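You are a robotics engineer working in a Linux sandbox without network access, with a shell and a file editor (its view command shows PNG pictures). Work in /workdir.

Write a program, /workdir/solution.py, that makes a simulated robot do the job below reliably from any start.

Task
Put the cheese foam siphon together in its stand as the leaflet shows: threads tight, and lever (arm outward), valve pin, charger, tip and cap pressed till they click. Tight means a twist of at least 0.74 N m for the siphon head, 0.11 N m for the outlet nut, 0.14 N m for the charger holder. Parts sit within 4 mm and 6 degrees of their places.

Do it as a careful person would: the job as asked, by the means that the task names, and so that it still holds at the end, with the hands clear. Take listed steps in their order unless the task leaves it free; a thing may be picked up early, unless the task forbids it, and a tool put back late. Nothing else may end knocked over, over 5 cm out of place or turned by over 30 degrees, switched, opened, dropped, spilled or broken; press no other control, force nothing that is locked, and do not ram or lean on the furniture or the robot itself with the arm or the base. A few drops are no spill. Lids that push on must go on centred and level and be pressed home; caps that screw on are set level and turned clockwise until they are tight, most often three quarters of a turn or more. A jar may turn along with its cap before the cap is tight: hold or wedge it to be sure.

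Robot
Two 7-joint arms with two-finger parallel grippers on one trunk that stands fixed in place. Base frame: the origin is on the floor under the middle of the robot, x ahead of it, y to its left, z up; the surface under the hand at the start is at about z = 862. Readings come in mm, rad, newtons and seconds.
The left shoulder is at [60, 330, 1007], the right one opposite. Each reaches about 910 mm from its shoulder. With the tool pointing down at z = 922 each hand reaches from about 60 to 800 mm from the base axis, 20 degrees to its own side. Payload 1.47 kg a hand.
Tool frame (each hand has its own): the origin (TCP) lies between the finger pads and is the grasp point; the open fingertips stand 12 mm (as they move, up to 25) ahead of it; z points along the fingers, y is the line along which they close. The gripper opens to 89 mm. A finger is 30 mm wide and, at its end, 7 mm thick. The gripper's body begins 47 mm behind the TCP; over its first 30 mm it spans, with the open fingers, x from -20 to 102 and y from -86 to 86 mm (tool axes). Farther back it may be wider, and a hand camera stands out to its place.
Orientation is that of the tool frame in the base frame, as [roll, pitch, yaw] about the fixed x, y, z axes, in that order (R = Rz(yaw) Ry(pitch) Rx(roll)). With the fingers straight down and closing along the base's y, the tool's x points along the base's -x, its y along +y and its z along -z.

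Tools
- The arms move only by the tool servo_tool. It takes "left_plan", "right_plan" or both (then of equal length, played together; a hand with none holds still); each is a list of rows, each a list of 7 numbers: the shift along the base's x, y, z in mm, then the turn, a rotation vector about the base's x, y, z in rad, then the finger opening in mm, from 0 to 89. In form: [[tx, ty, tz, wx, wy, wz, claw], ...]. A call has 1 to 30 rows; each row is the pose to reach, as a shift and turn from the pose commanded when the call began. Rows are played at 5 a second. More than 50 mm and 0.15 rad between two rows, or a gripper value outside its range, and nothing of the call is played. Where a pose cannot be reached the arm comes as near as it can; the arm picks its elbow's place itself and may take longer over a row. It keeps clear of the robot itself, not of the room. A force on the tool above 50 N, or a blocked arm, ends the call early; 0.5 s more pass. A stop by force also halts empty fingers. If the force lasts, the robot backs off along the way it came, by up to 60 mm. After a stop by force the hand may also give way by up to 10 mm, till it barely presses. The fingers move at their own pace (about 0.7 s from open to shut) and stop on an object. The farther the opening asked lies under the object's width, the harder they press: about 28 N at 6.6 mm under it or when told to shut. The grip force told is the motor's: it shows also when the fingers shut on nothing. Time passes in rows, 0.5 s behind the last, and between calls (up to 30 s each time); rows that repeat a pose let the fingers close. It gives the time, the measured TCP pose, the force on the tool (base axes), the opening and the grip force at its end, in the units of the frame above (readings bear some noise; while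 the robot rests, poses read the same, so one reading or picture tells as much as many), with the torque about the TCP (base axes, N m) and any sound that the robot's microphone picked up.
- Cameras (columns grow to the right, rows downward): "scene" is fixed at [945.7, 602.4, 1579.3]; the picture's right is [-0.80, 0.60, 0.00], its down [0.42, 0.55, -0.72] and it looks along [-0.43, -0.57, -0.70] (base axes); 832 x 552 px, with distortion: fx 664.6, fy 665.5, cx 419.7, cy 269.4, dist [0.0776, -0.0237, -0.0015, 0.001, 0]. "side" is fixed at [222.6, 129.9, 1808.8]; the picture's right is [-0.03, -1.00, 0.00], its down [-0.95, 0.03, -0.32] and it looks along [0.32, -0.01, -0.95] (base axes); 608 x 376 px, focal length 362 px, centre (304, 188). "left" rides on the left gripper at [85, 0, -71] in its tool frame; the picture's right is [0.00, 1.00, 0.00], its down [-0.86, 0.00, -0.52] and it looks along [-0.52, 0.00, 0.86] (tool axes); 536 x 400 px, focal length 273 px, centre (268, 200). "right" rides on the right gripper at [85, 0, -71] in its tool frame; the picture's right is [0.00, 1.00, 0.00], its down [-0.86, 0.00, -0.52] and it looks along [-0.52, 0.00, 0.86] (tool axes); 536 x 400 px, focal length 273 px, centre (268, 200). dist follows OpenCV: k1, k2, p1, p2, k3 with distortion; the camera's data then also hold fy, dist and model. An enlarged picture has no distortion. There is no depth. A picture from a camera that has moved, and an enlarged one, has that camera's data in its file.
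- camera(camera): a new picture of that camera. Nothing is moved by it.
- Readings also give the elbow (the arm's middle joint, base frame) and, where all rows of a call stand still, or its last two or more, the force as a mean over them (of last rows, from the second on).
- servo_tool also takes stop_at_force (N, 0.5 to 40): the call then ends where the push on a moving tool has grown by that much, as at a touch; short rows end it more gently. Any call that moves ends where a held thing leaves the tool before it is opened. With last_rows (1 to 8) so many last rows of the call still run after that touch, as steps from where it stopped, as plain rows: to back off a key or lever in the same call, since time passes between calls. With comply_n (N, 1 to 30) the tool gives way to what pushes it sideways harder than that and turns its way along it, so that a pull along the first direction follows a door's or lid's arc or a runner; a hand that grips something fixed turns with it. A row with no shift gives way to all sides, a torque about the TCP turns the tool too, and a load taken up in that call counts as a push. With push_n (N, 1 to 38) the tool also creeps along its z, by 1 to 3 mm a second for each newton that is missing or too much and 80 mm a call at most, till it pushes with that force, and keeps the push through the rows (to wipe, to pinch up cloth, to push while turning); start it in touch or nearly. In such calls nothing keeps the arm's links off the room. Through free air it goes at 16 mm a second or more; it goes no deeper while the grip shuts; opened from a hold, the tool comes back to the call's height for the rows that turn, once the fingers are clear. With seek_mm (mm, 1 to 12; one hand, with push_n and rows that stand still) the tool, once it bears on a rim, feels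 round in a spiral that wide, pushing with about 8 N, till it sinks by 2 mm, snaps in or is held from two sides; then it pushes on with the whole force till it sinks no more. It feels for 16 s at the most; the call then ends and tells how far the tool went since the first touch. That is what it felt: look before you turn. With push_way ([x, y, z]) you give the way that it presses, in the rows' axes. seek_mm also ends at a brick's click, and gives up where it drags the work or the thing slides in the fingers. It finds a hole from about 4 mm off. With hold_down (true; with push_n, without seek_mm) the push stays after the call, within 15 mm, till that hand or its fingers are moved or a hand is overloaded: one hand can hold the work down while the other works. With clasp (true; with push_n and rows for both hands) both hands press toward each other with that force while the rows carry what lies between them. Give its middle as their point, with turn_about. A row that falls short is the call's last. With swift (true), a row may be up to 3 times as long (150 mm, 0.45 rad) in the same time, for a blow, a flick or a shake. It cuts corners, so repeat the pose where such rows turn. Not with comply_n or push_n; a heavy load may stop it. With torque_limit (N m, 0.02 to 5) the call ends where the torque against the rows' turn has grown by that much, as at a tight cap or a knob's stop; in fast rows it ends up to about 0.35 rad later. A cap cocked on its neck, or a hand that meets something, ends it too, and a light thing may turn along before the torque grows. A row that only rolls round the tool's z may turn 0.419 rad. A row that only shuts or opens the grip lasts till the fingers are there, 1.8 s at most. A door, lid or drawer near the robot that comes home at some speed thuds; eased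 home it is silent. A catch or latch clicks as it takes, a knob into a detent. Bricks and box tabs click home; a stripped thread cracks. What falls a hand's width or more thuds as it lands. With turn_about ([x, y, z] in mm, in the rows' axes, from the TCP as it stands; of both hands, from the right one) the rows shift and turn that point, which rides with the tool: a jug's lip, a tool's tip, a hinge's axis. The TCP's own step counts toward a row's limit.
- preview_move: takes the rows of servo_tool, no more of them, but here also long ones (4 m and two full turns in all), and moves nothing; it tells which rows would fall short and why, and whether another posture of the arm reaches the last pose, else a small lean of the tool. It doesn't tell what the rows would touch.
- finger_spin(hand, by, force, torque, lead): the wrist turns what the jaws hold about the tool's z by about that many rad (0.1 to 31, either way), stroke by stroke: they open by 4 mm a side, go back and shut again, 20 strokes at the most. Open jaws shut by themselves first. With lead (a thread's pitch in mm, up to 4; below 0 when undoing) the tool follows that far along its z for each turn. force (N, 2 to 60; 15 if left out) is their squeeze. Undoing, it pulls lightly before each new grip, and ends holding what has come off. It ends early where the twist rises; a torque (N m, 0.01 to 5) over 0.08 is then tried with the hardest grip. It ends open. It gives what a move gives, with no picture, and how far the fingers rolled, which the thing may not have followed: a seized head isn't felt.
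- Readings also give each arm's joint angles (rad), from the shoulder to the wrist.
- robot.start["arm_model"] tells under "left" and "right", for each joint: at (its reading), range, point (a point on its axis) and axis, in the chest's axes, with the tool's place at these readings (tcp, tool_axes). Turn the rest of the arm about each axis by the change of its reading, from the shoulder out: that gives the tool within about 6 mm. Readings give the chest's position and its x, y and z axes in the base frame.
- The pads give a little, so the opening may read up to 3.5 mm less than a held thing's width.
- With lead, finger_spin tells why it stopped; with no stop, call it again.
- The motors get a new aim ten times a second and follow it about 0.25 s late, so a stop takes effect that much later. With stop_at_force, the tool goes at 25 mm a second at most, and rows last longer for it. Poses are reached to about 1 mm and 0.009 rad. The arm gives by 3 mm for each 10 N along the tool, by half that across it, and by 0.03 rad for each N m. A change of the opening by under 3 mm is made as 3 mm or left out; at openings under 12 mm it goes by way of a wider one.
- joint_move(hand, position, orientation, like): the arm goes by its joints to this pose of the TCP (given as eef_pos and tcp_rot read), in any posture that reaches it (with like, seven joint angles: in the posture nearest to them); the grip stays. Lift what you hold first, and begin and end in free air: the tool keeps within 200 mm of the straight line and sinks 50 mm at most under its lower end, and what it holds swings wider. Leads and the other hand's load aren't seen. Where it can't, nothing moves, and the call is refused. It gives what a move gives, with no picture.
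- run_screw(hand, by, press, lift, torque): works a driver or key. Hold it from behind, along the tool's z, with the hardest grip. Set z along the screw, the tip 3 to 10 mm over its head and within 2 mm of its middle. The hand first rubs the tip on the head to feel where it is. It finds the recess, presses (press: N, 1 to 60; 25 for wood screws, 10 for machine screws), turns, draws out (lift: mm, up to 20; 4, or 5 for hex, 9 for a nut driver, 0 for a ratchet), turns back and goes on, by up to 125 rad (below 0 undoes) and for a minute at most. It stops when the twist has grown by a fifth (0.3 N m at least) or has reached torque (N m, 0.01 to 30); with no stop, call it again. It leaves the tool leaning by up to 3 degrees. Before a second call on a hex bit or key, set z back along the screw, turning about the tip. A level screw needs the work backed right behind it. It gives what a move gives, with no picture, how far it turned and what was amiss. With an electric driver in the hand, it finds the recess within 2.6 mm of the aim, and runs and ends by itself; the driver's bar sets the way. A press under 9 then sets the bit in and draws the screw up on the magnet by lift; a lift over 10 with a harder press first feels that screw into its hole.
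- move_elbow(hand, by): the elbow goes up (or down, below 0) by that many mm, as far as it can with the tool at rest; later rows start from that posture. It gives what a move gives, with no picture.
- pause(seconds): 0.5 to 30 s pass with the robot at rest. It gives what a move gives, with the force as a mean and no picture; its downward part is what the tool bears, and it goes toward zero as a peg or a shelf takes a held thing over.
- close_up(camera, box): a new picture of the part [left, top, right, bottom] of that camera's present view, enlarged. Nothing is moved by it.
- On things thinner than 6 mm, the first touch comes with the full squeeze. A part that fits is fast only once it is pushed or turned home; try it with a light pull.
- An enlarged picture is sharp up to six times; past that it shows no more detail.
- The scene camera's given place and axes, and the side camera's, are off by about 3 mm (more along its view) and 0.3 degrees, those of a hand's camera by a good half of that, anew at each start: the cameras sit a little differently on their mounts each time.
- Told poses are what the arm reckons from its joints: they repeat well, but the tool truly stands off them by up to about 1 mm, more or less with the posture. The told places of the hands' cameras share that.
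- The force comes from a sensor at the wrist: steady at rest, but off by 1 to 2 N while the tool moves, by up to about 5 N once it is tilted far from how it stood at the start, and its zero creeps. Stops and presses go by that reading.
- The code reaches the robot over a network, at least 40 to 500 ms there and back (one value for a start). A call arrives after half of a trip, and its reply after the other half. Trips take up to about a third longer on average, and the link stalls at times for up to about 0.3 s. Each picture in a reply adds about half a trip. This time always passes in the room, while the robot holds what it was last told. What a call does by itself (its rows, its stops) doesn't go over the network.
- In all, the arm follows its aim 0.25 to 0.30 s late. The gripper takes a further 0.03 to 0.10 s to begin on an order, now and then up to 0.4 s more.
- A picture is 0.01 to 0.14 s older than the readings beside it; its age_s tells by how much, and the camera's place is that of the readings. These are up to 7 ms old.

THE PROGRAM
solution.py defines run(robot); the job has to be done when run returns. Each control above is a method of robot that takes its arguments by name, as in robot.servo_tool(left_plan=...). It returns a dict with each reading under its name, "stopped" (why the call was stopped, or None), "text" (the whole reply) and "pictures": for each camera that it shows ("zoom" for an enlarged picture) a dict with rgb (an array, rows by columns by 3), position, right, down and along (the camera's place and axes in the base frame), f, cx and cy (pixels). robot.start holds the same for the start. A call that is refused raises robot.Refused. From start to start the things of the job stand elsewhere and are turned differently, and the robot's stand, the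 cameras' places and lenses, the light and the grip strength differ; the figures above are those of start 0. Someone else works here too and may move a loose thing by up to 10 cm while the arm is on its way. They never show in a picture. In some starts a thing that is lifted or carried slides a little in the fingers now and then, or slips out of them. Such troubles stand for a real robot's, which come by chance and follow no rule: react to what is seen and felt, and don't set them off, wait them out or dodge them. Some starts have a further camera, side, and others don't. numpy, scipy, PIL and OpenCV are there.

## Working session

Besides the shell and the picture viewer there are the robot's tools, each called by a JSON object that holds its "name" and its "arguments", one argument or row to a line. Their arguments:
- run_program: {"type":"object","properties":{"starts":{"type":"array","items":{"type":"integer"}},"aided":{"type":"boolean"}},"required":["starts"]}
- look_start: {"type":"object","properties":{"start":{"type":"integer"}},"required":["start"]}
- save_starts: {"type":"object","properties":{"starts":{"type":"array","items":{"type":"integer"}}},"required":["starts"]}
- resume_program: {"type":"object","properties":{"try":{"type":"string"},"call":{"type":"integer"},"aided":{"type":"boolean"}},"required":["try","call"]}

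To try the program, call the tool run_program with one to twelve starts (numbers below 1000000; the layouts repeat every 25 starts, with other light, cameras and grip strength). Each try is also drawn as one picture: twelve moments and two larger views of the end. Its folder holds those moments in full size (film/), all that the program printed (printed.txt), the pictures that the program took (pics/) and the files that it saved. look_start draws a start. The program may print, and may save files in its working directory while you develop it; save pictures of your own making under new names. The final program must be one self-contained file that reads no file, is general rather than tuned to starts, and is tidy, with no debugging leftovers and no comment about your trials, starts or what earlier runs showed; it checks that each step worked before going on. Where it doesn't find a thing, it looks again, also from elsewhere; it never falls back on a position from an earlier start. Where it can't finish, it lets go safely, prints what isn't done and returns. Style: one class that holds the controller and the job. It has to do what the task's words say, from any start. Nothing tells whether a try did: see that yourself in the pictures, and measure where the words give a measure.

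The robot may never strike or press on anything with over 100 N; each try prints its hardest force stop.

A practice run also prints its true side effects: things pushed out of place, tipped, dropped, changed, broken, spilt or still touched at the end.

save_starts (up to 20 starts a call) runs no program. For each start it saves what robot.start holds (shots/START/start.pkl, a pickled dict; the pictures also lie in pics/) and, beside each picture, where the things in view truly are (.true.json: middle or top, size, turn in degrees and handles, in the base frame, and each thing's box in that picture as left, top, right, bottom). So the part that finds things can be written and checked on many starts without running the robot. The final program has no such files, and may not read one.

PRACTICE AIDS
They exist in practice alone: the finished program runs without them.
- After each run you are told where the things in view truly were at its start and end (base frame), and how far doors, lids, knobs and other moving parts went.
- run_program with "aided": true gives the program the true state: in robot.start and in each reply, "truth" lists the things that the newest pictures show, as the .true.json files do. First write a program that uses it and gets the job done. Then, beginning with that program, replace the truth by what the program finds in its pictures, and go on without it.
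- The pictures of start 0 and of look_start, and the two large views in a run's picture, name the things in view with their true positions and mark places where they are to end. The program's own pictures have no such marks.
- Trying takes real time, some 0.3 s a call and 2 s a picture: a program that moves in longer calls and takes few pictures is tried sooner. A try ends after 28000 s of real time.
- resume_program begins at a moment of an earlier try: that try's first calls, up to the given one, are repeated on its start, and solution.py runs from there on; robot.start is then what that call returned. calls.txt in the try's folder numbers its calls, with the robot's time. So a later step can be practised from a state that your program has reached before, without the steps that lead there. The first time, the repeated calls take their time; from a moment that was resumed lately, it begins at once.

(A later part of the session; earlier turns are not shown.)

```bash
cd /workdir && cat src/2_*.py
```

```text
    # ------------------------------------------------------------------ postures, clearance and paths

    def links(self, hand, joints):
        """The tool's pose and the places of elbow and wrist at these joint angles."""
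        q = np.moveaxis(joints * JOINT_SIGNS[hand], -1, 0)
        elbow = shift(self.shoulder[hand]) @ turn(Z, q[0]) @ turn(Y, q[1]) @ turn(Z, q[2]) @ shift(UPPER_ARM)
        wrist = elbow @ turn(Y, q[3]) @ shift(FOREARM)
        return wrist @ turn(Z, q[4]) @ turn(Y, q[5]) @ shift(WRIST) @ turn(Z, q[6] + np.pi), place(elbow), place(wrist)

    def posture(self, hand, tools, swing, flip):
        """Joint angles for the tool poses with the elbow swung so far, and their strain (inf: out of reach)."""
        upper, fore = size(UPPER_ARM), size(FOREARM)
        kinks = np.arctan2(UPPER_ARM[0], UPPER_ARM[2]), np.arctan2(-FOREARM[0], FOREARM[2])
        z = axis(tools)
        back = place(tools) - WRIST[2] * z - self.shoulder[hand]
        x6 = flip * unit(np.cross(np.cross(back - upper * Z, z), z))
        for _ in range(9):
            wrist = back - WRIST[0] * x6
            span, out = size(wrist)[..., None], unit(wrist)
            along = np.clip((upper ** 2 - fore ** 2 + span ** 2) / (2 * span), -upper, upper)
            up = unit(Z - out * out[..., 2:])
            bend = np.cos(swing) * up + np.sin(swing) * np.cross(out, up)
            elbow = along * out + np.sqrt(upper ** 2 - along ** 2) * bend
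            y4, lower = np.cross(bend, out), unit(wrist - elbow)
            z4 = np.cos(kinks[1]) * lower + np.sin(kinks[1]) * np.cross(y4, lower)
            y6 = flip * unit(np.cross(z4, z))
            unsettled = size(np.cross(y6, z) - x6)
            x6 = unit(0.3 * x6 + np.cross(y6, z))
        x4 = np.cross(y4, z4)
        q4 = sum(kinks) + np.arccos(np.clip(dot(unit(elbow), lower), -1, 1))
        x3 = np.cos(q4)[..., None] * x4 + np.sin(q4)[..., None] * z4
        z3 = np.cross(x3, y4)
        side = np.where(x3[..., 2] > 0, -1, 1)
        q = np.stack([bearing(side[..., None] * z3), side * np.arccos(np.clip(z3[..., 2], -1, 1)),
                      np.arctan2(side * y4[..., 2], -side * x3[..., 2]), q4,
                      np.arctan2(-dot(y6, x4), dot(y6, y4)), np.arctan2(dot(np.cross(z4, z), y6), dot(z4, z)),
                      np.arctan2(-dot(axis(tools, 0), y6), -dot(axis(tools, 0), x6))], -1) * JOINT_SIGNS[hand]
        spare = np.minimum(q - self.limits[hand][:, 0], self.limits[hand][:, 1] - q).min(-1)
        span = span[..., 0]
        strain = (0.5 * swing ** 2 + 4 * np.maximum(0.5 - spare, 0) + 4 * np.maximum(0.6 - abs(q[..., 5]), 0)
                  + np.maximum(span - 600, 0) / 25 + np.maximum(280 - span, 0) / 50
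                  + 2 * np.maximum(q[..., 5] - 2.3, 0) + (q[..., 5] < 0) + 5 * np.maximum(-q[..., 5] - 0.7, 0)
                  + np.maximum(160 - size(wrist[..., :2]), 0) / 50
                  + np.maximum(-np.sign(self.shoulder[hand][1]) * wrist[..., 1] - wrist[..., 0] - 30, 0) / 80)
        good = (unsettled < 0.02) & (spare > 0.12) & (span < 638) & (span > 210) & (abs(q[..., 5]) > 0.25)
        return q, np.where(good & (q[..., 5] < 2.7) & (elbow[..., 2] > 40), strain, np.inf)

    def balls(self, name):
        """Balls (x, y, z, radius) that fill a thing out, in its own frame."""
        if ("balls", name) not in self.cache:
            found = []
            for profile, local in self.pieces(name):
                for (r0, z0, _), (r1, z1, _) in zip(PROFILES[profile], PROFILES[profile][1:]):
                    if z1 <= z0:
                        continue
                    ball = min(r0, r1, (z1 - z0) / 2 + 0.5, 14)
                    for share in np.linspace(0, 1, 1 + int((z1 - z0) / max(ball, 3))):
                        height = z0 + ball - 0.5 + share * (z1 - z0 - 2 * ball + 1)
                        ring = np.interp(height, (z0, z1), (r0, r1)) - ball
                        points = ring * heading(circle(1 + int(2 * np.pi * ring / max(ball, 8)))) + height * Z
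                        found += [(*p, ball) for p in carry(local, points)]
            for low, high, _ in BOXES.get(name, []):
                step, ball = (22, 10) if name == "leaflet" else (7, 2)
                spans = [np.linspace(a + 2, b - 2, 1 + int((b - a) / step)) for a, b in zip(low, high)]
                found += [(*p, ball) for p in itertools.product(*spans)]
            self.cache["balls", name] = np.array(found)
        return self.cache["balls", name]

    def balls_at(self, name, pose):
        balls = self.balls(name)
        return np.c_[carry(pose, balls[:, :3]), balls[:, 3]]

    def arm_balls(self, hand, joints):
        """The tool's pose, and the middles and radii of balls round wrist, forearm and upper arm."""
        tool, elbow, wrist = self.links(hand, joints)
        middles = [place(tool) - 190 * axis(tool), place(tool) - 245 * axis(tool)]
        middles += [wrist + share * (elbow - wrist) for share in (0, 0.2, 0.4, 0.6, 0.8, 1)]
        middles += [(elbow + self.shoulder[hand]) / 2]
        return tool, np.stack(middles, -2), np.array([50, 60, 80, 75, 75, 80, 85, 85, 80])

    def obstacles(self, hand, ignore=()):
        """Balls round all that this hand has to keep clear of."""
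        found = [self.balls_at(name, pose) for name, pose in self.poses.items() if name not in ignore]
        found.append([(*(self.shoulder[h] - drop * Z), 75) for h in HANDS for drop in (0, 70, 140)])
        other = OTHER[hand]
        if other not in ignore:
            tool, middles, radii = self.arm_balls(other, self.joints(other))
            points = np.concatenate([np.column_stack(grid(*np.linspace(*box, 3).T))
                                     for box in hand_boxes(self.opening(other))])
            points = carry(tool, np.r_[points, points * (1, -1, 1)])
            found += [np.c_[middles, radii], np.c_[points, np.full(len(points), 4)],
                      [(*carry(tool, -115 * Z), 55)]]
            if self.held[other]:
                found.append(self.balls_at(self.held[other][0], tool @ self.held[other][1]))
        return np.concatenate(found)

    def floor(self, points):
        """The height of mat or table under the points."""
        return np.where(self.mat_margin(points) > -2, MAT_Z, TABLE_Z)

    def mat_margin(self, points):
        """How far inside the mat's edge the points lie."""
        return (MAT_HALF - abs((points - place(self.mat)) @ self.mat[:3, :2])).min(-1)

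    def hand_clearance(self, tools, opening, obstacles, load=None):
        """The room between the hand, with its load, and the obstacles or the table, up to 40 mm."""
        boxes = hand_boxes(opening)
        if load:
            balls = self.balls_at(*load)
            balls[:, 1] = abs(balls[:, 1])
            low, high = (balls[:, :3] - balls[:, 3:]).min(0), (balls[:, :3] + balls[:, 3:]).max(0)
            boxes = np.r_[boxes, [[low, high]]]
        corners = carry(tools, np.r_[box_corners(boxes), box_corners(boxes) * (1, -1, 1)])
        fingertips = np.arange(corners.shape[1]) % (8 * len(boxes)) < 16
        room = np.minimum((corners[..., 2] - self.floor(corners) + 9 * fingertips).min(-1) - 1, 40)
        low, high = corners.min((0, 1)), corners.max((0, 1))
        obstacles = obstacles[box_distance(obstacles[:, :3], np.array([[low, high]]))[:, 0] < obstacles[:, 3] + 40]
        local = carry(inverse(tools), obstacles[:, :3])
        local[..., 1] = abs(local[..., 1])
        outside = np.maximum(boxes[:, 0].min(0) - local, local - boxes[:, 1].max(0)).max(-1)
        which, ball = np.nonzero(outside < obstacles[:, 3] + 40)
        np.minimum.at(room, which, box_distance(local[which, ball], boxes).min(1) - obstacles[ball, 3])
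        return room

    def arm_clearance(self, hand, joints, obstacles):
        """The room between the arm's links and the obstacles or the table."""
        _, middles, radii = self.arm_balls(hand, joints)
        middles, radii = middles[:, :-1], radii[:-1]
        coarse = obstacles[(obstacles[:, 3] > 20) | (np.arange(len(obstacles)) % 5 == 0)]
        squares = dot(middles, middles)[..., None] - 2 * middles @ coarse[:, :3].T + dot(coarse[:, :3], coarse[:, :3])
        gaps = np.minimum((np.sqrt(abs(squares)) - coarse[:, 3]).min(-1), middles[..., 2] - MAT_Z)
        return (gaps - radii).min(-1)

    def rank(self, hand, routes, costs=0.0, opening=None, ignore=(), room=8.0, load=None, keep=250):
        """Rate routes (short runs of tool poses); returns (cost, index, first joint angles), best first."""
        routes = routes[:, None] if routes.ndim == 3 else routes
        opening = self.opening(hand) if opening is None else opening
        solved = [self.posture(hand, routes, swing, flip) for swing in (0, -0.35, 0.35, -0.7, 0.7) for flip in (1, -1)]
        joints, strain = (np.stack(column, 1) for column in zip(*solved))
        cost = strain.max(-1) + np.reshape(costs, (-1, 1)) + 0.12 * size(joints[:, :, 0] - self.joints(hand))
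        cost[abs(np.diff(joints[..., 3:], axis=2)).max((2, 3), initial=0) > 1.3] = np.inf
        order = np.argsort(cost.min(1))[:np.isfinite(cost.min(1)).sum()]
        obstacles = self.obstacles(hand, ignore)
        ranked = []
        for first in range(0, len(order), keep):
            batch = order[first:first + keep]
            if ranked and cost[batch[0]].min() > min(ranked)[0]:
                break
            gaps = np.min([self.hand_clearance(tools, opening, obstacles, load)
                           for tools in routes[batch].swapaxes(0, 1)], 0)
            route, style = np.nonzero(np.isfinite(cost[batch]) & (gaps > room)[:, None])
            if len(route):
                chosen = joints[batch[route], style]
                arm = self.arm_clearance(hand, chosen.reshape(-1, 7), obstacles).reshape(len(route), -1).min(1)
                total = (cost[batch[route], style] + 1.5 * np.exp((room - gaps[route]) / (3 + abs(room)))
                         + np.exp(-np.maximum(arm, 0) / 15))
                ranked += [(c, i, tuple(q)) for c, i, q, gap in zip(total, batch[route], chosen[:, 0], arm) if gap > 3]
        return sorted(ranked)

    def foresee(self, hand, routes, ignore=(), **options):
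        """Rate routes as they will be once the other hand is out of the way."""
        return self.rank(hand, routes, ignore=(*ignore, OTHER[hand]), **options)

    def effort(self, hand, routes, **options):
        return min(self.foresee(hand, routes, **options), default=[np.inf])[0]

    def clearance(self, hand, joints, obstacles):
        """The room round hand, load and arm at each set of joint angles."""
        return np.minimum(self.hand_clearance(self.links(hand, joints)[0], self.opening(hand), obstacles, self.held[hand]),
                          self.arm_clearance(hand, joints, obstacles) + 12)

    def leg_cost(self, hand, start, end, obstacles):
        """The cost of a straight move of the joints; inf where it comes too near to something."""
        path = np.linspace(start, end, 4 + int(abs(end - start).sum() / 0.09))
        points = place(self.links(hand, path)[0])
        gaps = self.clearance(hand, path, obstacles)
        needed = np.minimum(np.minimum(gaps[0] - 2 + 0.15 * size(points - points[0]),
                                       gaps[-1] - 2 + 0.15 * size(points - points[-1])), 22)
        if (gaps < needed).any() or points[:, 0].min() < min(150, *points[[0, -1], 0]) - 1:
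            return np.inf
        astray = max(-self.mat_margin(points).min(), 0) / (30 if self.held[hand] else 1000)
        return 0.6 + abs(end - start).max() + astray

    def detours(self, hand, start, goal, extra):
        """Joint angles that a way from start to goal may pass through: the obvious ones and so many random ones."""
        nodes, random = [], np.random.default_rng(extra)
        for joints in (start, goal, (start + goal) / 2):
            tool = self.links(hand, joints)[0]
            inward = unit((self.shoulder[hand] - place(tool)) * (1, 1, 0))
            high = max(MAT_Z + 320 - tool[2, 3], 110) * Z
            steps = [70 * Z, -80 * axis(tool), high / 2 + 40 * Z, high, high + 120 * inward, 50 * Z + 130 * inward]
            steps += list(random.normal(40 * Z, 80, (extra // 4, 3)))
            nodes += [self.follow(hand, joints, step) for step in steps]
        for one, two in random.choice(nodes, (extra, 2)):
            mixed = one + random.random(7) * (two - one) + random.normal(0, 0.3, 7)
            nodes.append(np.clip(mixed, *(self.limits[hand] + JOINT_SPARE).T))
        return nodes

    def find_path(self, hand, goal, extra):
        """Joint angles to pass through on a clear way to the goal's, or None."""
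        nodes = [self.joints(hand), goal] + self.detours(hand, self.joints(hand), goal, extra)
        obstacles = self.obstacles(hand)
        gaps = self.clearance(hand, np.array(nodes), obstacles)
        nodes = [node for i, node in enumerate(nodes) if i < 2 or gaps[i] > 18 and abs(node[5]) > 0.25]
        queue, settled = [(0.0, 0.0, True, [0])], set()
        while queue:
            _, cost, checked, path = heapq.heappop(queue)
            if path[-1] in settled:
                continue
            here = nodes[path[-1]]
            if not checked:
                cost += self.leg_cost(hand, nodes[path[-2]], here, obstacles)
                if np.isfinite(cost):
                    heapq.heappush(queue, (cost + abs(nodes[1] - here).max(), cost, True, path))
                continue
            if path[-1] == 1:
                return [nodes[i] for i in path[1:]]
            settled.add(path[-1])
            for i, node in enumerate(nodes):
                guess = cost + 0.6 + abs(node - here).max() + abs(nodes[1] - node).max()
                heapq.heappush(queue, (guess, cost, False, path + [i]))
        return None

    def follow(self, hand, joints, step):
        """Joint angles near to the given ones that shift the tool by about this step."""
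        goal = shift(step) @ self.links(hand, joints)[0]
        low, high = (self.limits[hand] + JOINT_SPARE).T
        for _ in range(8):
            tools = self.links(hand, joints + np.r_[np.zeros((1, 7)), 1e-4 * np.eye(7)])[0]
            misses = np.c_[(place(goal) - place(tools)) / 150,
                           Rotation.from_matrix(goal[:3, :3] @ tools[:, :3, :3].swapaxes(1, 2)).as_rotvec()]
            slopes = (misses[0] - misses[1:]) / 1e-4
            change = slopes @ np.linalg.solve(slopes.T @ slopes + 0.03 * np.eye(6), misses[0])
            joints = np.clip(joints + change / max(1, abs(change).max() / 0.3), low, high)
        return joints

    def swing(self, hand, joints):
        """Move the joints straight to these angles, in parts where the tool's way bends much; tells if they got there."""
        path = np.linspace(self.joints(hand), joints, 13)
        tools = self.links(hand, path)[0]
        points = place(tools)
        if (size(points - np.linspace(points[0], points[-1], len(path))).max() > 150
                or points[:, 2].min() < points[[0, -1], 2].min() - 35):
            between = max(path[[6, 5, 7, 4, 8]], key=lambda angles: min(abs(angles[5]), 0.3))
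            return self.swing(hand, between) and self.swing(hand, joints)
        try:
            reply = self.command("joint_move", hand=hand, position=points[-1].tolist(), like=joints.tolist(),
                                 orientation=angles(tools[-1]))
        except self.robot.Refused:
            if abs(joints - path[0]).max() > 0.8:
                return False
            reply = self.slide(hand, tools[-1], pace=10, stop_at_force=8)
        self.aimed[hand] = place(self.tool(hand))
        return (not reply["stopped"] and size(place(self.tool(hand)) - points[-1]) < 10
                and abs(self.joints(hand) - joints)[3:].max() < 0.6)

    def reach(self, hand, routes, costs=0.0, **options):
        """Go on a clear way to the first pose of the best route that can be reached; returns its index, or None."""
        ranked = self.rank(hand, routes, costs, **options)
        for choice, extra in ((0, 0), (2, 0), (0, 40), (6, 0), (1, 44), (15, 48), (40, 52), (90, 56), (0, 100)):
            if choice < len(ranked):
                path = self.find_path(hand, np.array(ranked[choice][2]), extra)
                if path and all(self.swing(hand, joints) for joints in path):
                    return ranked[choice][1]
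        return None

    def park(self, hand, insist=True):
        """Take the hand out to its own side, clear of the work; if need be, the other hand makes way for it."""
        side = np.sign(self.shoulder[hand][1])
        angle, radius, lean = grid(side * np.array([0.2, 0.5, 0.8]), (300, 350), (0, 0.5))
        spots = self.shoulder[hand] + radius[:, None] * heading(angle) + 150 * Z
        if size(spots - place(self.tool(hand))).min() < 20:
            return
        tools = shift(spots) @ turn(Z, angle) @ turn(Y, -lean) @ turn(X, np.pi)
        if self.reach(hand, tools, abs(angle - 0.5 * side), load=self.held[hand]) is None and insist:
            self.park(OTHER[hand], False)
            self.park(hand, False)
```

```bash
cd /workdir && cat src/3_*.py src/4_*.py
```

```text
    # ------------------------------------------------------------------ pictures

    @staticmethod
    def camera_pose(picture):
        pose = shift(picture["position"])
        pose[:3, :3] = np.c_[picture["right"], picture["down"], picture["along"]]
        return pose

    def develop(self, camera, picture):
        """Make a view of a picture: its logarithmic colours, its true pose and where the hands stood."""
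        rgb, pose = picture["rgb"], self.camera_pose(picture)
        focal, centre = picture["f"], np.array([picture["cx"], picture["cy"]]) - 0.5
        if "dist" in picture:
            ideal = np.array([[focal, 0, centre[0]], [0, focal, centre[1]], [0, 0, 1]])
            real = ideal.copy()
            real[1, 1] = picture.get("fy", focal)
            rgb = cv2.undistort(rgb, real, np.array(picture["dist"], float), None, ideal)
        if camera in HANDS:
            pose = shift(self.tool(camera)[:3, :3] @ self.mount_error[camera]) @ pose
        return {"camera": camera, "rgb": rgb, "pose": pose, "focal": focal, "centre": centre,
                "hands": {hand: self.stance(hand) for hand in HANDS}}

    def shoot(self, camera, point=None, radius=None):
        """A new view from the camera: its whole picture, or enlarged round a point."""
        if point is None:
            return self.develop(camera, self.command("camera", camera=camera)["pictures"][camera])
        lens = self.lenses[camera]
        pose = self.tool(camera) @ self.mount[camera] if camera in HANDS else self.camera_pose(lens)
        local = carry(inverse(pose), point)
        whole = np.array(lens["rgb"].shape[1::-1])
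        half = whole * np.clip(lens["f"] * radius * size(local) / local[2] ** 2 / whole[1], 1 / 12, 0.49)
        middle = np.clip(lens["f"] * local[:2] / local[2] + (lens["cx"], lens["cy"]), half, whole - half)
        box = [int(round(v)) for v in np.r_[middle - half, middle + half]]
        return self.develop(camera, self.command("close_up", camera=camera, box=box)["pictures"]["zoom"])

    def scan(self, camera):
        """A new view of the camera's whole picture, twice as fine."""
        height, width = (count // 2 for count in self.lenses[camera]["rgb"].shape[:2])
        tiles = [[self.command("close_up", camera=camera, box=[x, y, x + width, y + height])["pictures"]["zoom"]
                  for x in (0, width)] for y in (0, height)]
        rgb = np.vstack([np.hstack([tile["rgb"] for tile in row]) for row in tiles])
        view = self.develop(camera, dict(tiles[0][0], rgb=rgb))
        if camera not in self.mat_colour:
            spots = self.mat_spots(6, -15)
            colours = self.sample(rgb, self.project(view, spots[self.in_sight(view, spots)])[None])
            self.mat_colour[camera] = np.median(colours[0], 0).astype(np.float32)
        return view

    def mat_spots(self, step, beyond):
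        """Points all over the mat, and so far beyond its edge."""
        x, y = grid(*(np.arange(-half, half, step) for half in MAT_HALF + beyond))
        spots = carry(self.mat, np.c_[x, y, 0 * x])
        return np.c_[spots[:, :2], self.floor(spots)]

    @staticmethod
    def project(view, points):
        local = (points - place(view["pose"])) @ view["pose"][:3, :3]
        return view["focal"] * local[..., :2] / np.maximum(local[..., 2:], 1) + view["centre"]

    @staticmethod
    def sample(image, pixels):
        return cv2.remap(image, pixels.astype(np.float32), None, cv2.INTER_LINEAR)

    def in_sight(self, view, points):
        """Whether the points lie inside the picture and are not hidden by a hand or an arm."""
        pixels = self.project(view, points)
        seen = ((pixels > 2) & (pixels < np.array(view["rgb"].shape[1::-1]) - 3)).all(-1)
        for hand, stance in view["hands"].items():
            seen &= ~self.hand_cut(points, place(view["pose"]), stance, hand == view["camera"])
        return seen

    def stance(self, hand):
        return self.tool(hand), self.opening(hand), np.c_[self.arm_balls(hand, self.joints(hand))[1:]]

    def hand_cut(self, points, eye, stance, fingers_only=False):
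        """Whether the line from each point to the eye passes through a hand or its arm."""
        tool, opening, arm = stance
        boxes = hand_boxes(opening)[:4 if fingers_only else None]
        cut = [boxes_cut(carry(inverse(tool), points) * mirror, carry(inverse(tool), eye) * mirror, boxes)
               for mirror in ((1, 1, 1), (1, -1, 1))]
        return np.any(cut if fingers_only else cut + [self.balls_cut(points, eye, arm)], 0)

    @staticmethod
    def balls_cut(points, eye, balls):
        """Whether the line from each point to the eye passes through one of the balls."""
        middles = balls[:, :3] - eye
        along = unit(points - eye) @ middles.T
        return ((dot(middles, middles) - along ** 2 < balls[:, 3] ** 2) & (along > 0)
                & (along < size(points - eye)[:, None])).any(1)

    def aim(self, hand, point, azimuth, elevation, distance, roll, rise):
        """Tool poses whose camera sees the point from that side, by rise above the picture's middle."""
        eyes = point + np.asarray(distance)[..., None] * heading(azimuth, elevation)
        return (shift(eyes) @ turn(Z, azimuth + np.pi / 2) @ turn(X, -np.pi / 2 - elevation) @ turn(Z, roll)
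                @ turn(X, -rise) @ inverse(self.mount[hand]))

    def find_mat(self, views):
        """Lay the mat's rectangle over what is green in the views; its x points away from the robot."""
        step, count = 4.0, 300
        x, y = np.meshgrid(np.arange(count) * step, (np.arange(count) - count / 2) * step)
        points = np.stack([x, y, np.full_like(x, MAT_Z)], -1)
        votes = np.zeros(x.shape, np.float32)
        for view in views:
            shade = np.log(cv2.GaussianBlur(view["rgb"], (0, 0), 1.5).astype(np.float32) + 12)
            green = shade @ np.float32([-0.5, 1, -0.5])
            green = self.sample(((green > 0.05) & (green < 0.3)).astype(np.float32), self.project(view, points))
            votes += (green - 0.35) * self.in_sight(view, points.reshape(-1, 3)).reshape(x.shape)
        best = []
        for degrees in range(-90, 90):
            spin = cv2.getRotationMatrix2D((count / 2, count / 2), degrees, 1)
            cover = cv2.blur(cv2.warpAffine(votes, spin, (count, count)), tuple(int(v) | 1 for v in 2 * MAT_HALF / step))
            _, score, _, spot = cv2.minMaxLoc(cover)
            best.append((score, degrees, *(cv2.invertAffineTransform(spin) @ (*spot, 1))))
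        score, degrees, column, row = max(best)
        self.mat = shift(column * step, (row - count / 2) * step, MAT_Z) @ turn(Z, np.radians(degrees))
        return score > 0.3

    def overlook(self, hand, point, height=380):
        """Hold the hand's camera high over the point; tells whether it got there."""
        azimuth, elevation, roll, rise = grid(circle(12), (1.55, 1.35, 1.15, 0.95), circle(12), (0.05, 0.2))
        if self.opening(hand) < 80:
            self.nudge(hand, claw=89)
        return self.reach(hand, self.aim(hand, point, azimuth, elevation, height, roll, rise),
                          5 * (1.55 - elevation) + 2 * rise, room=20) is not None

    # ------------------------------------------------------------------ fitting shapes to pictures

    @staticmethod
    def pieces(name):
        return [(profile, shift(foot) @ turn(Y, lean))
                for profile, foot, lean in COMPOUNDS.get(name, [(name, (0, 0, 0), 0)])]

    def skin(self, name):
        """Samples all over a thing: (place, tangent, both sides' normals), length, crease or not, and colour."""
        if ("skin", name) in self.cache:
            return self.cache["skin", name]
        step = max(self.extent(name)[1] / 14, 1.0)
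        facet = turn(Z, np.pi / FACETS)[:3, :3]
        samples = []
        for profile, local in self.pieces(name):
            corners = np.array([(r, 0, z) for r, z, _ in PROFILES[profile]], float)
            colours = [colour for _, _, colour in PROFILES[profile][:-1]]
            sides = np.diff(corners, axis=0)
            normals = unit(np.cross(Y, sides))
            section = []
            for i, (corner, side, normal) in enumerate(zip(corners, sides, normals)):
                count = int(np.ceil(size(side) / step))
                section += [((corner + side * (k + 0.5) / count, unit(side), facet @ normal, normal @ facet),
                             size(side) / count, False, colours[i] or "") for k in range(count)]
                crease = dot(normals[i - 1], normal) < 0.85 or colours[i - 1] != colours[i]
                section.append(((corner, Y, normals[i - 1], normal), 2 * np.pi * corner[0] / FACETS, crease, ""))
            for spin in local @ turn(Z, circle(FACETS)):
                samples += [(np.dot(frame, spin[:3, :3].T) + np.outer((1, 0, 0, 0), place(spin)), *rest)
                            for frame, *rest in section if rest[0] > 0]
        for low, high, colour in BOXES.get(name, []):
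            middle, half = np.add(high, low) / 2, np.subtract(high, low) / 2
            for (way, one, two), a, b in itertools.product(((X, Y, Z), (Y, Z, X), (Z, X, Y)), (1, -1), (1, -1)):
                for along in np.arange(step / 4 - half @ way, half @ way, step / 2):
                    spot = middle + along * way + half * a * one
                    samples += [((spot + half * b * two, way, a * one, b * two), step / 2, True, ""),
                                ((spot + half * b * two * 0.6, way, a * one, a * one), step / 2, False, colour)]
        self.cache["skin", name] = [np.array(column) for column in zip(*samples)]
        return self.cache["skin", name]

    def extent(self, name):
        """A thing's middle, in its own frame, and how far it reaches from there."""
        if ("extent", name) not in self.cache:
            balls = self.balls(name)
            middle = ((balls[:, :3] - balls[:, 3:]).min(0) + (balls[:, :3] + balls[:, 3:]).max(0)) / 2
            middle = np.where(abs(middle) < 2, 0, middle)
            self.cache["extent", name] = middle, (size(balls[:, :3] - middle) + balls[:, 3]).max()
        return self.cache["extent", name]

    def hidden(self, points, eye, things):
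        """Whether one of the things (name: pose) stands between each point and the eye."""
        covered = np.zeros(len(points), bool)
        for name, pose in things.items():
            middle, reach = self.extent(name)
            behind = points + unit(points - eye) * reach
            if not self.balls_cut(behind, eye, np.array([(*carry(pose, middle), reach + 4)])).any():
                continue
            for low, high, _ in BOXES.get(name, []):
                covered |= boxes_cut(carry(inverse(pose), points), carry(inverse(pose), eye), np.array([(low, high)]))
            for profile, local in self.pieces(name):
                into = inverse(pose @ local)
                covered |= profile_cut(carry(into, points), carry(into, eye), PROFILES[profile])
        return covered

    def outline(self, name, pose, eye):
        """The thing's edges as seen from the eye, in its own frame: places, tangents, normals and weights."""
        frames, lengths, creases, _ = self.skin(name)
        eye = carry(inverse(pose), eye)
        facing = dot(frames[:, 2:], eye - frames[:, :1]) > 0
        rim = facing[:, 0] != facing[:, 1]
        chosen = np.flatnonzero(rim | (facing[:, 0] & creases))
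        normals = unit(frames[:, 2] + frames[:, 3])
        chosen = chosen[~self.hidden(frames[chosen, 0] + 0.2 * normals[chosen], eye, {name: np.eye(4)})]
        return frames[chosen, 0], frames[chosen, 1], normals[chosen], (lengths * (0.4 + 0.6 * rim))[chosen]

    @staticmethod
    def slopes(view):
        """Per pixel: how steeply the colour changes (1 is a faint edge), and the doubled direction of that."""
        if "slopes" not in view:
            shade = np.log(view["rgb"].astype(np.float32) + 15)
            light = shade.mean(2, keepdims=True)
            layers = np.dstack([cv2.GaussianBlur(light, (0, 0), 0.9), 2 * cv2.GaussianBlur(shade - light, (0, 0), 1.5)])
            across, down = (cv2.Sobel(layers, -1, *order, scale=1 / 8) for order in ((1, 0), (0, 1)))
            xx, yy, xy = dot(across, across), dot(down, down), dot(across, down)
            steep = np.sqrt(xx + yy) + 1e-6
            view["slopes"] = np.dstack([steep / (0.008 + 2 * np.median(steep)), (xx - yy) / steep ** 2, 2 * xy / steep ** 2])
        return view["slopes"]

    def edges_near(self, view, pixels, normals, span):
        """The clearest edges along each normal: how many pixels off they lie, and how clear they are (0 to 1)."""
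        steps = np.arange(-span, span + 1)
        slopes = self.sample(self.slopes(view), pixels[:, None] + steps[:, None] * normals[:, None])
        steep = slopes[..., 0]
        before, here, after = steep[:, :-2], steep[:, 1:-1], steep[:, 2:]
        aligned = dot(slopes[:, 1:-1, 1:], heading(2 * bearing(normals))[:, None, :2])
        clarity = (here > before) * (here >= after) * here ** 2 / (here ** 2 + 1) * np.clip(2.5 * aligned - 1.3, 0, 1)
        offsets = steps[1:-1] + 0.5 * (before - after) / np.minimum(before + after - 2 * here, -1e-3)
        best = np.argsort(-clarity * (1 - 0.4 * abs(steps[1:-1]) / span), 1)[:, :6]
        return np.take_along_axis(offsets, best, 1), np.take_along_axis(clarity, best, 1)

    def levers(self, view, points, normals, pivot):
        """How many pixels the points go along their normals for a shift and for a turn about the pivot."""
        pull = np.stack([dot(self.project(view, points + 0.01 * way) - self.project(view, points), normals)
                         for way in (X, Y, Z)], -1) / 0.01
        return np.c_[pull, np.cross(points - pivot, pull)]

    def match(self, view, edges_at, pose, middle, spread):
        """Move a shape onto the view's edges, within the spread; returns a sighting or None."""
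        total, sighting, start = np.zeros(6), None, pose
        for share, tries in ((1.0, 40), (0.3, 16), (0.0, 1)):
            own, tangents, weights = edges_at(pose)
            if len(own) < 15:
                return None
            points, weights = carry(pose, own), weights / weights.sum()
            pixels = self.project(view, points)
            normals = unit(self.project(view, carry(pose, own + 0.01 * tangents)) - pixels)[:, ::-1] * (1, -1)
            levers = self.levers(view, points, normals, carry(pose, middle)) @ spread
            fine = max(0.2 * view["focal"] / size(points.mean(0) - place(view["pose"])), 1.0)
            play = share * np.sqrt(weights @ dot(levers, levers))
            offsets, clarity = self.edges_near(view, pixels, normals, int(min(2.5 * play + 4 * fine + 2, 110)))
            moves = share * np.random.default_rng(0).normal(size=(tries, 6)) * (np.arange(tries) > 0)[:, None]
            for width in np.geomspace(max(0.35 * play, 1.5 * fine), fine, 8):
                misses = offsets - (moves @ levers.T)[..., None]
                trust = clarity / (1 + (misses / width) ** 2) ** 2
                nearest = trust.argmax(-1)[..., None]
                trust, misses = (np.take_along_axis(a, nearest, -1)[..., 0] for a in (trust, misses))
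                targets = dot(pixels, normals) + moves @ levers.T + misses
                weighted = levers.T * (30 * weights * trust / width ** 2)[:, None]
                moves += np.linalg.solve(weighted @ levers + np.eye(6),
                                         weighted @ misses[..., None] - (total + moves)[..., None])[..., 0]
            best = np.argmax(trust @ weights - 0.004 * dot(total + moves, total + moves))
            total += moves[best]
            pose = displaced(start, middle, spread @ total)
            sighting = {"view": view, "pose": pose, "points": own, "normals": normals, "targets": targets[best],
                        "weights": 30 * weights * trust[best] / fine ** 2, "score": trust[best] @ weights}
        return sighting

    def sight(self, view, group, spread):
        """Find a rigid group of things (name: pose) in the view; the sighting tells the pose of the first."""
        first, pose = next(iter(group.items()))
        within = {name: inverse(pose) @ own for name, own in group.items()}
        others = {name: own for name, own in self.scene().items() if name not in group}
        eye = place(view["pose"])
        shown = []

        def edges_at(guess):
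            found, things = [], {name: guess @ local for name, local in within.items()}
            for name, local in within.items():
                points, tangents, normals, weights = self.outline(name, things[name], eye)
                outside = carry(things[name], points + 0.3 * normals)
                rest = {other: own for other, own in {**others, **things}.items() if other != name}
                seen = self.in_sight(view, outside) & ~self.hidden(outside, eye, rest)
                found.append((carry(local, points), tangents @ local[:3, :3].T, weights, seen))
            points, tangents, weights, seen = (np.concatenate(column) for column in zip(*found))
            shown.append(weights[seen].sum() / weights.sum())
            return points[seen], tangents[seen], weights[seen]

        sighting = self.match(view, edges_at, pose, self.extent(first)[0], spread)
        return dict(sighting or {"score": 0.0, "pose": pose}, name=first, shown=shown[-1])

    def scene(self):
        """The poses of all things, those in the hands included."""
        carried = {load[0]: self.tool(hand) @ load[1] for hand, load in self.held.items() if load}
        return {**self.poses, **carried}

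    def middle(self, name, pose=None):
        return carry(self.poses[name] if pose is None else pose, self.extent(name)[0])
```

```bash
cd /workdir && cat src/5_*.py
```

```text
    # ------------------------------------------------------------------ finding things

    def tint(self, view, colour):
        """Per pixel: how much it looks like this colour (0 to 1)."""
        if colour not in view:
            ratio = cv2.GaussianBlur(view["rgb"].astype(np.float32), (0, 0), 0.9) / self.mat_colour[view["camera"]]
            usual, spread = np.float32(COLOURS[colour])
            off = (np.log(ratio + 0.08) @ SHADES.T - usual) / spread
            view[colour] = 1 / (1 + dot(off, off) ** 3)
        return view[colour]

    def ridges(self, view, slack):
        """For eight directions: how clear an edge of that direction is within slack pixels."""
        if ("ridges", slack) not in view:
            slopes = self.slopes(view)
            steep = slopes[..., 0]
            crest = np.clip(3 * steep / cv2.dilate(steep, np.ones((3, 3))) - 2, 0, 1) * steep ** 2 / (steep ** 2 + 2)
            reach = cv2.getStructuringElement(cv2.MORPH_ELLIPSE, (2 * slack + 1,) * 2)
            view["ridges", slack] = np.stack([cv2.blur(cv2.dilate(
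                crest * np.clip(2.5 * slopes[..., 1:] @ np.float32(way[:2]) - 1.2, 0, 1), reach), (3, 3))
                for way in heading(circle(8))])
        return view["ridges", slack]

    def sketch(self, name, pose, eye):
        """A few points of a thing as seen from about there: on its edges (with tangents), faces and around it."""
        middle, reach = self.extent(name)
        way = carry(inverse(pose), eye) - middle
        key = name, tuple(np.round(5 * unit(way))), round(2 * np.log(size(way)))
        if key not in self.cache:
            points, tangents, normals, weights = self.outline(name, pose, eye)
            frames, lengths, _, colours = self.skin(name)
            facing = dot(frames[:, 2], unit(middle + way - frames[:, 0]))
            faces = np.flatnonzero((colours != "") & (facing > 0.35))
            faces = faces[evenly(lengths[faces] * facing[faces], 90)]
            faces = faces[~self.hidden(frames[faces, 0] + 0.3 * frames[faces, 2], middle + way, {name: np.eye(4)})]
            edges, faces = evenly(weights, 60), faces[::1 + len(faces) // 40]
            rays = unit(points[edges] - middle - way)
            aside = unit(np.cross(rays, tangents[edges]))
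            around = points[edges] + aside * np.sign(dot(aside, normals[edges]))[:, None] * (2.5 + reach / 20)
            around = around[~self.hidden(around + 2 * reach * rays, middle + way, {name: np.eye(4)})]
            self.cache[key] = points[edges], tangents[edges], frames[faces, 0], colours[faces], around
        return self.cache[key]

    def likeness(self, view, name, pose, offsets):
        """How well the view's colours suit the thing at the pose, shifted by each of the offsets (0 to 1)."""
        _, _, faces, colours, _ = self.sketch(name, pose, place(view["pose"]))
        pixels = self.project(view, carry(pose, faces) + offsets[:, None])
        return sum((self.sample(self.tint(view, colour), pixels[:, colours == colour]).sum(1)
                    for colour in set(colours)), np.zeros(len(offsets))) / max(len(faces), 1)

    def rests(self, name, odd=False):
        """The ways in which a thing usually lies on a level top, or all the other ways."""
        if name == "leaflet":
            return turn(Z, bearing(axis(self.mat, 0)) + np.arange(-0.36, 0.37, 0.04)) @ turn(Y, LEAFLET_LEAN)
        if name == "lever":
            roll, pitch = grid(circle(12), (-1, -0.5, 0, 0.5, 1)) if odd else ([np.pi / 2, -np.pi / 2], 0.09)
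            tilts = turn(Y, pitch) @ turn(X, roll)
        elif odd:
            tilts = turn(Y, np.array([0, 0.12, 0.38, 0.5, 0.62, 1]) * np.pi)
        else:
            tilts = turn(Y, [0 if name in STANDING else np.pi / 2])
        found = []
        for tilt in tilts:
            level = shift(-carry(tilt, self.extent(name)[0])) @ tilt
            level[2, 3] -= carry(level, self.skin(name)[0][:, 0])[:, 2].min()
            round_about = abs(tilt[2, 2]) > 0.999 and name not in ("head", "lever", "block")
            found += list(turn(Z, circle(1 if round_about else 48 if name == "block" else 24)) @ level)
        return found

    def guesses(self, view, name, near=None, odd=False, off_mat=False):
        """Rough poses of a thing that suit the view, best first; near is a point and a distance."""
        middle, reach = self.extent(name)
        eye, step = place(view["pose"]), np.clip(reach / 8, 2, 5)
        spots = self.mat_spots(step, 130)
        x, y, _ = carry(inverse(self.mat), spots).T
        if near:
            wanted = size((spots - near[0])[:, :2]) < near[1]
        elif name == "leaflet":
            wanted = x > MAT_HALF[0] - 20
        else:
            wanted = ((self.mat_margin(spots) < -8) == off_mat) & (x > -MAT_HALF[0] - 8)
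        rests = self.rests(name, odd)
        scale = view["focal"] / (eye[2] - MAT_Z)
        own = np.max([self.tint(view, colour) for colour in set(self.skin(name)[3]) - {""}], 0)
        middles = spots + carry(rests[len(rests) // 2], middle)
        pixels = np.round(self.project(view, middles)).astype(int)
        wanted &= ((pixels >= 0) & (pixels < own.shape[::-1])).all(1)
        wanted[wanted] = cv2.blur(own, (int(1.2 * min(reach, 70) * scale) | 1,) * 2).T[tuple(pixels[wanted].T)] > 0.1
        wanted[wanted] = ~self.hidden(middles[wanted] + 4 * Z, eye, {n: p for n, p in self.poses.items() if n != name})
        spots, cells = spots[wanted], (x // 90 * 100 + y // 90)[wanted]
        ridges = self.ridges(view, int(np.clip(round(0.6 * step * scale), 1, 8)))
        found = []
        for cell, rest in itertools.product(set(cells), rests):
            centre = spots[cells == cell].mean(0)
            pose, offsets = shift(centre) @ rest, spots[cells == cell] - centre
            colour = self.likeness(view, name, pose, offsets)
            offsets, colour = offsets[colour > 0.3], colour[colour > 0.3]
            if not len(offsets):
                continue
            points, tangents, _, _, around = self.sketch(name, pose, eye)
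            alike = self.sample(own, self.project(view, carry(pose, around) + offsets[:, None])).mean(1)
            along = self.project(view, carry(pose, points + tangents)) - self.project(view, carry(pose, points))
            ways = np.round((bearing(along) + np.pi / 2) * 8 / np.pi).astype(int) % 8
            pixels = np.round(self.project(view, carry(pose, points) + offsets[:, None])).astype(int)
            inside = np.clip(pixels, 0, np.array(ridges.shape[:0:-1]) - 1)
            edges = np.where((pixels == inside).all(-1), ridges[ways, inside[..., 1], inside[..., 0]], 0.2)
            scores = edges.mean(1) * colour * (1 - (0.4 if odd else 0.8) * alike)
            found += [(scores[i], offsets[i], pose) for i in np.argsort(-scores)[:4]]
        found.sort(key=lambda guess: -guess[0])
        return [(score, shift(offset) @ pose) for score, offset, pose in found[:400] if score > 0.08]

    def bunches(self, name, guesses):
        """The guesses sorted by place: for each place its best score and a few clearly different poses."""
        bunches = []
        for score, pose in guesses:
            apart = [size(self.middle(name, pose) - self.middle(name, poses[0])) for _, poses in bunches]
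            if min(apart, default=np.inf) > 0.5 * self.extent(name)[1] + 4:
                bunches.append((score, [pose]))
                continue
            poses = bunches[np.argmin(apart)][1]
            if all(size(twist(pose, other)) > 0.4 or size(place(pose) - place(other)) > 9 for other in poses[:12]):
                poses.append(pose)
        return bunches

    def judge(self, view, name, pose):
        """Fit a loose thing to the view from a rough pose; the sighting's worth counts edges and colours."""
        ray = unit(self.middle(name, pose) - place(view["pose"]))
        tilt = 0.015 if abs(pose[2, 2]) > 0.999 or name == "leaflet" else 0.12
        spread = np.diag([2.5, 2.5, 2.5, tilt, tilt, min(4 / self.extent(name)[1], 0.14)])
        spread[:3, :3] += 3 * np.outer(ray, ray)
        sighting = self.sight(view, {name: pose}, spread)
        colour = self.likeness(view, name, sighting["pose"], np.zeros((1, 3)))[0]
        edges = sighting["score"] / (0.55 if name in FAINT else 0.72) * min(sighting["shown"] / 0.6, 1)
        return dict(sighting, edges=edges, worth=edges * min(colour / 0.7, 1), view=view)

    def settled(self, name, pose, eye):
        """The pose, laid level and onto the mat or table where it is nearly so."""
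        up = pose[2, :3]
        rests = [(-0.135, np.sign(up[1]), -0.045)] if name == "lever" else [up * Z, up * (X + Y)]
        for rest in unit(np.array(rests)):
            if rest @ up > 0.988:
                pose = displaced(pose, self.extent(name)[0], np.r_[0, 0, 0, np.cross(pose[:3, :3] @ rest, Z)])
        points = carry(pose, self.skin(name)[0][:, 0])
        ray = self.middle(name, pose) - eye
        gap = points[:, 2].min() - self.floor(self.middle(name, pose))
        way = Z + 8 * unit(ray)[2] * unit(ray)
        return shift(-gap * way / way[2]) @ pose if gap < 1 + size(ray) / 70 and name != "leaflet" else pose

    def clashes(self, name, pose):
        """Whether a thing at this pose would lie partly inside another one."""
        own = self.balls_at(name, pose)[::3]
        others = [self.balls_at(*thing) for thing in self.poses.items() if thing[0] not in (name, "leaflet")]
        return any(np.mean((size(own[:, None, :3] - balls[:, :3]) < balls[:, 3]).any(1)) > 0.2 for balls in others)

    def note(self, sighting, needed):
        """Keep the pose of a sighted thing if the sighting is worth that much; returns it if so."""
        if sighting["worth"] < needed:
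            return None
        name = sighting["name"]
        pose = self.settled(name, sighting["pose"], place(sighting["view"]["pose"]))
        if self.clashes(name, pose):
            return None
        self.poses[name] = pose
        return sighting

    def close_look(self, camera, name, pose):
        return self.shoot(camera, self.middle(name, pose), self.extent(name)[1] + 12)

    def best_fit(self, view, name, poses):
        best = max((self.judge(view, name, pose) for pose in poses), key=WORTH)
        return max(best, self.judge(view, name, best["pose"]), key=WORTH)

    def find(self, name, views, **where):
        """Search the views for a thing; returns the best sighting of it on enlarged pictures."""
        leads = [(score, view["camera"], poses) for view in views
                 for score, poses in self.bunches(name, self.guesses(view, name, **where))]
        best = {"name": name, "worth": 0.0}
        for _, camera, poses in sorted(leads, key=lambda lead: -lead[0])[:4]:
            if best["worth"] < SURE:
                view = self.close_look(camera, name, poses[0])
                best = max(best, self.best_fit(view, name, poses[:12 if where.get("odd") else 5]), key=WORTH)
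        return best

    def look_again(self, hand, name, pose):
        """Fit a thing anew from where the hand is, there or (if it was known) near by; returns the sighting or None."""
        view = self.close_look(hand, name, pose)
        best = self.best_fit(view, name, [pose])
        best["worth"] = max(best["worth"], best["edges"] - 0.15)
        if best["worth"] < SURE and name in PARTS[1:]:
            guesses = self.guesses(view, name, (self.middle(name, pose), 14), odd=True)
            for _, poses in self.bunches(name, guesses)[:2]:
                best = max(best, self.best_fit(view, name, poses[:12]), key=WORTH)
        if best["worth"] >= LIKELY or name not in self.poses:
            return self.note(best, LIKELY)
        across = np.cross(self.middle(name, best["pose"]) - self.middle(name), axis(view["pose"]))
        stayed = size(across) < 4 and size(twist(pose, best["pose"])) < 0.2
        return (stayed and self.note(best, POSSIBLE)
                or self.note(self.find(name, [self.scan(hand)], near=(place(pose), 160)), LIKELY))

    def examine(self, name, pose):
        """Look from near at what may be the thing; tells whether it is."""
        point = self.middle(name, pose)
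        hand = min(self.free_hands(), key=lambda hand: size(self.shoulder[hand] - point))
        self.park(OTHER[hand])
        return self.overlook(hand, point, 200 + 1.5 * self.extent(name)[1]) and self.look_again(hand, name, pose)

    def free_hands(self):
        return [hand for hand in HANDS if not self.held[hand]]

    def survey(self, along, across, height):
        """Views of the mat by the free hands from these places."""
        views = []
        for hand in self.free_hands()[:2 if across else 1]:
            point = carry(self.mat, np.array([along, across * np.sign(self.shoulder[hand][1]), 0]))
            if not views and size((place(self.tool(OTHER[hand])) - point)[:2]) < 250:
                self.park(OTHER[hand])
            if self.overlook(hand, point, height):
                views.append(self.scan(hand))
        return views

    def hunt(self, names):
        """Look over the mat from one place after another till these things are found; tells whether they are."""
        for name in names:
            self.poses.pop(name, None)
        decoys = {name: [] for name in names}
        for overlook in OVERLOOKS:
            views, doubts = self.survey(*overlook), []
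            for name in names:
                if name not in self.poses:
                    doubts.append(self.find(name, views))
                    self.note(doubts[-1], SURE if len(names) > 1 else np.inf)
            for odd, off_mat in itertools.product((False, True), repeat=2):
                doubts += [self.find(name, views, odd=odd, off_mat=off_mat) for name in names
                           if name in PARTS[1:] and name not in self.poses
                           and 0 < odd + off_mat < 2 + (overlook != OVERLOOKS[0])
                           and max(doubt["worth"] for doubt in doubts if doubt["name"] == name) < 1]
            for doubt in sorted(doubts, key=WORTH, reverse=True):
                name = doubt["name"]
                if name in self.poses or doubt["worth"] < LIKELY / 2:
                    continue
                spot = self.middle(name, doubt["pose"])
                if sum(size(spot - decoy) < 20 for decoy in decoys[name]) < 2 and not self.examine(name, doubt["pose"]):
                    decoys[name].append(spot)
            if all(name in self.poses for name in names):
                return True
        return False

    def locate(self, name):
        return name in self.poses or self.hunt([name])

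    def find_leaflet(self):
        """Find the leaflet behind the mat, so as to keep clear of it."""
        point = carry(self.mat, np.array([MAT_HALF[0] + 110, 0, 110]))
        aside, elevation, roll = grid((-0.3, -0.15, 0, 0.15, 0.3), (0.6, 0.75, 0.9), (0, np.pi))
        for hand in HANDS:
            tools = self.aim(hand, point, bearing(-axis(self.mat, 0)) + aside, elevation, 450, roll, 0.15 + 0 * roll)
            self.park(OTHER[hand])
            if (self.reach(hand, tools, 3 * abs(aside), room=20) is not None
                    and self.note(self.find("leaflet", [self.scan(hand)]), LIKELY)):
                return

    def calibrate(self, hand):
        """See the stand with the hand turned in several ways, to learn how the camera sits on its mount."""
        azimuth, elevation, roll = grid(circle(12), (0.9, 1.15, 1.4), circle(12))
        rows, values, tools = [np.c_[np.eye(3) / 4, np.zeros((3, 3))], 2 * np.eye(6)[5:]], [np.zeros(3), [2 * MAT_Z]], []
        for _ in range(4):
            choices = self.aim(hand, self.middle("stand"), azimuth, elevation, 215, roll, 0.12 + 0 * roll)
            alike = sum((np.exp(np.sum(choices[:, :3, :3] * tool[:3, :3], (1, 2)) - 1) for tool in tools), 0 * roll)
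            before = place(self.poses["stand"])
            sighting = (self.reach(hand, choices, alike, room=20) is not None
                        and self.look_again(hand, "stand", self.poses["stand"]))
            if not sighting:
                break
            if tools and size(place(self.poses["stand"]) - before) > 15:
                return self.calibrate(hand)
            tools.append(self.tool(hand))
            rows.append(np.c_[-tools[-1][:3, :3], np.eye(3)])
            values.append(place(sighting["pose"]))
        if tools:
            solution = np.linalg.lstsq(np.vstack(rows), np.concatenate(values), rcond=None)[0]
            self.mount_error[hand] = self.mount_error[hand] + solution[:3]
            self.poses["stand"] = shift(solution[3:])
        return len(tools) > 2
```

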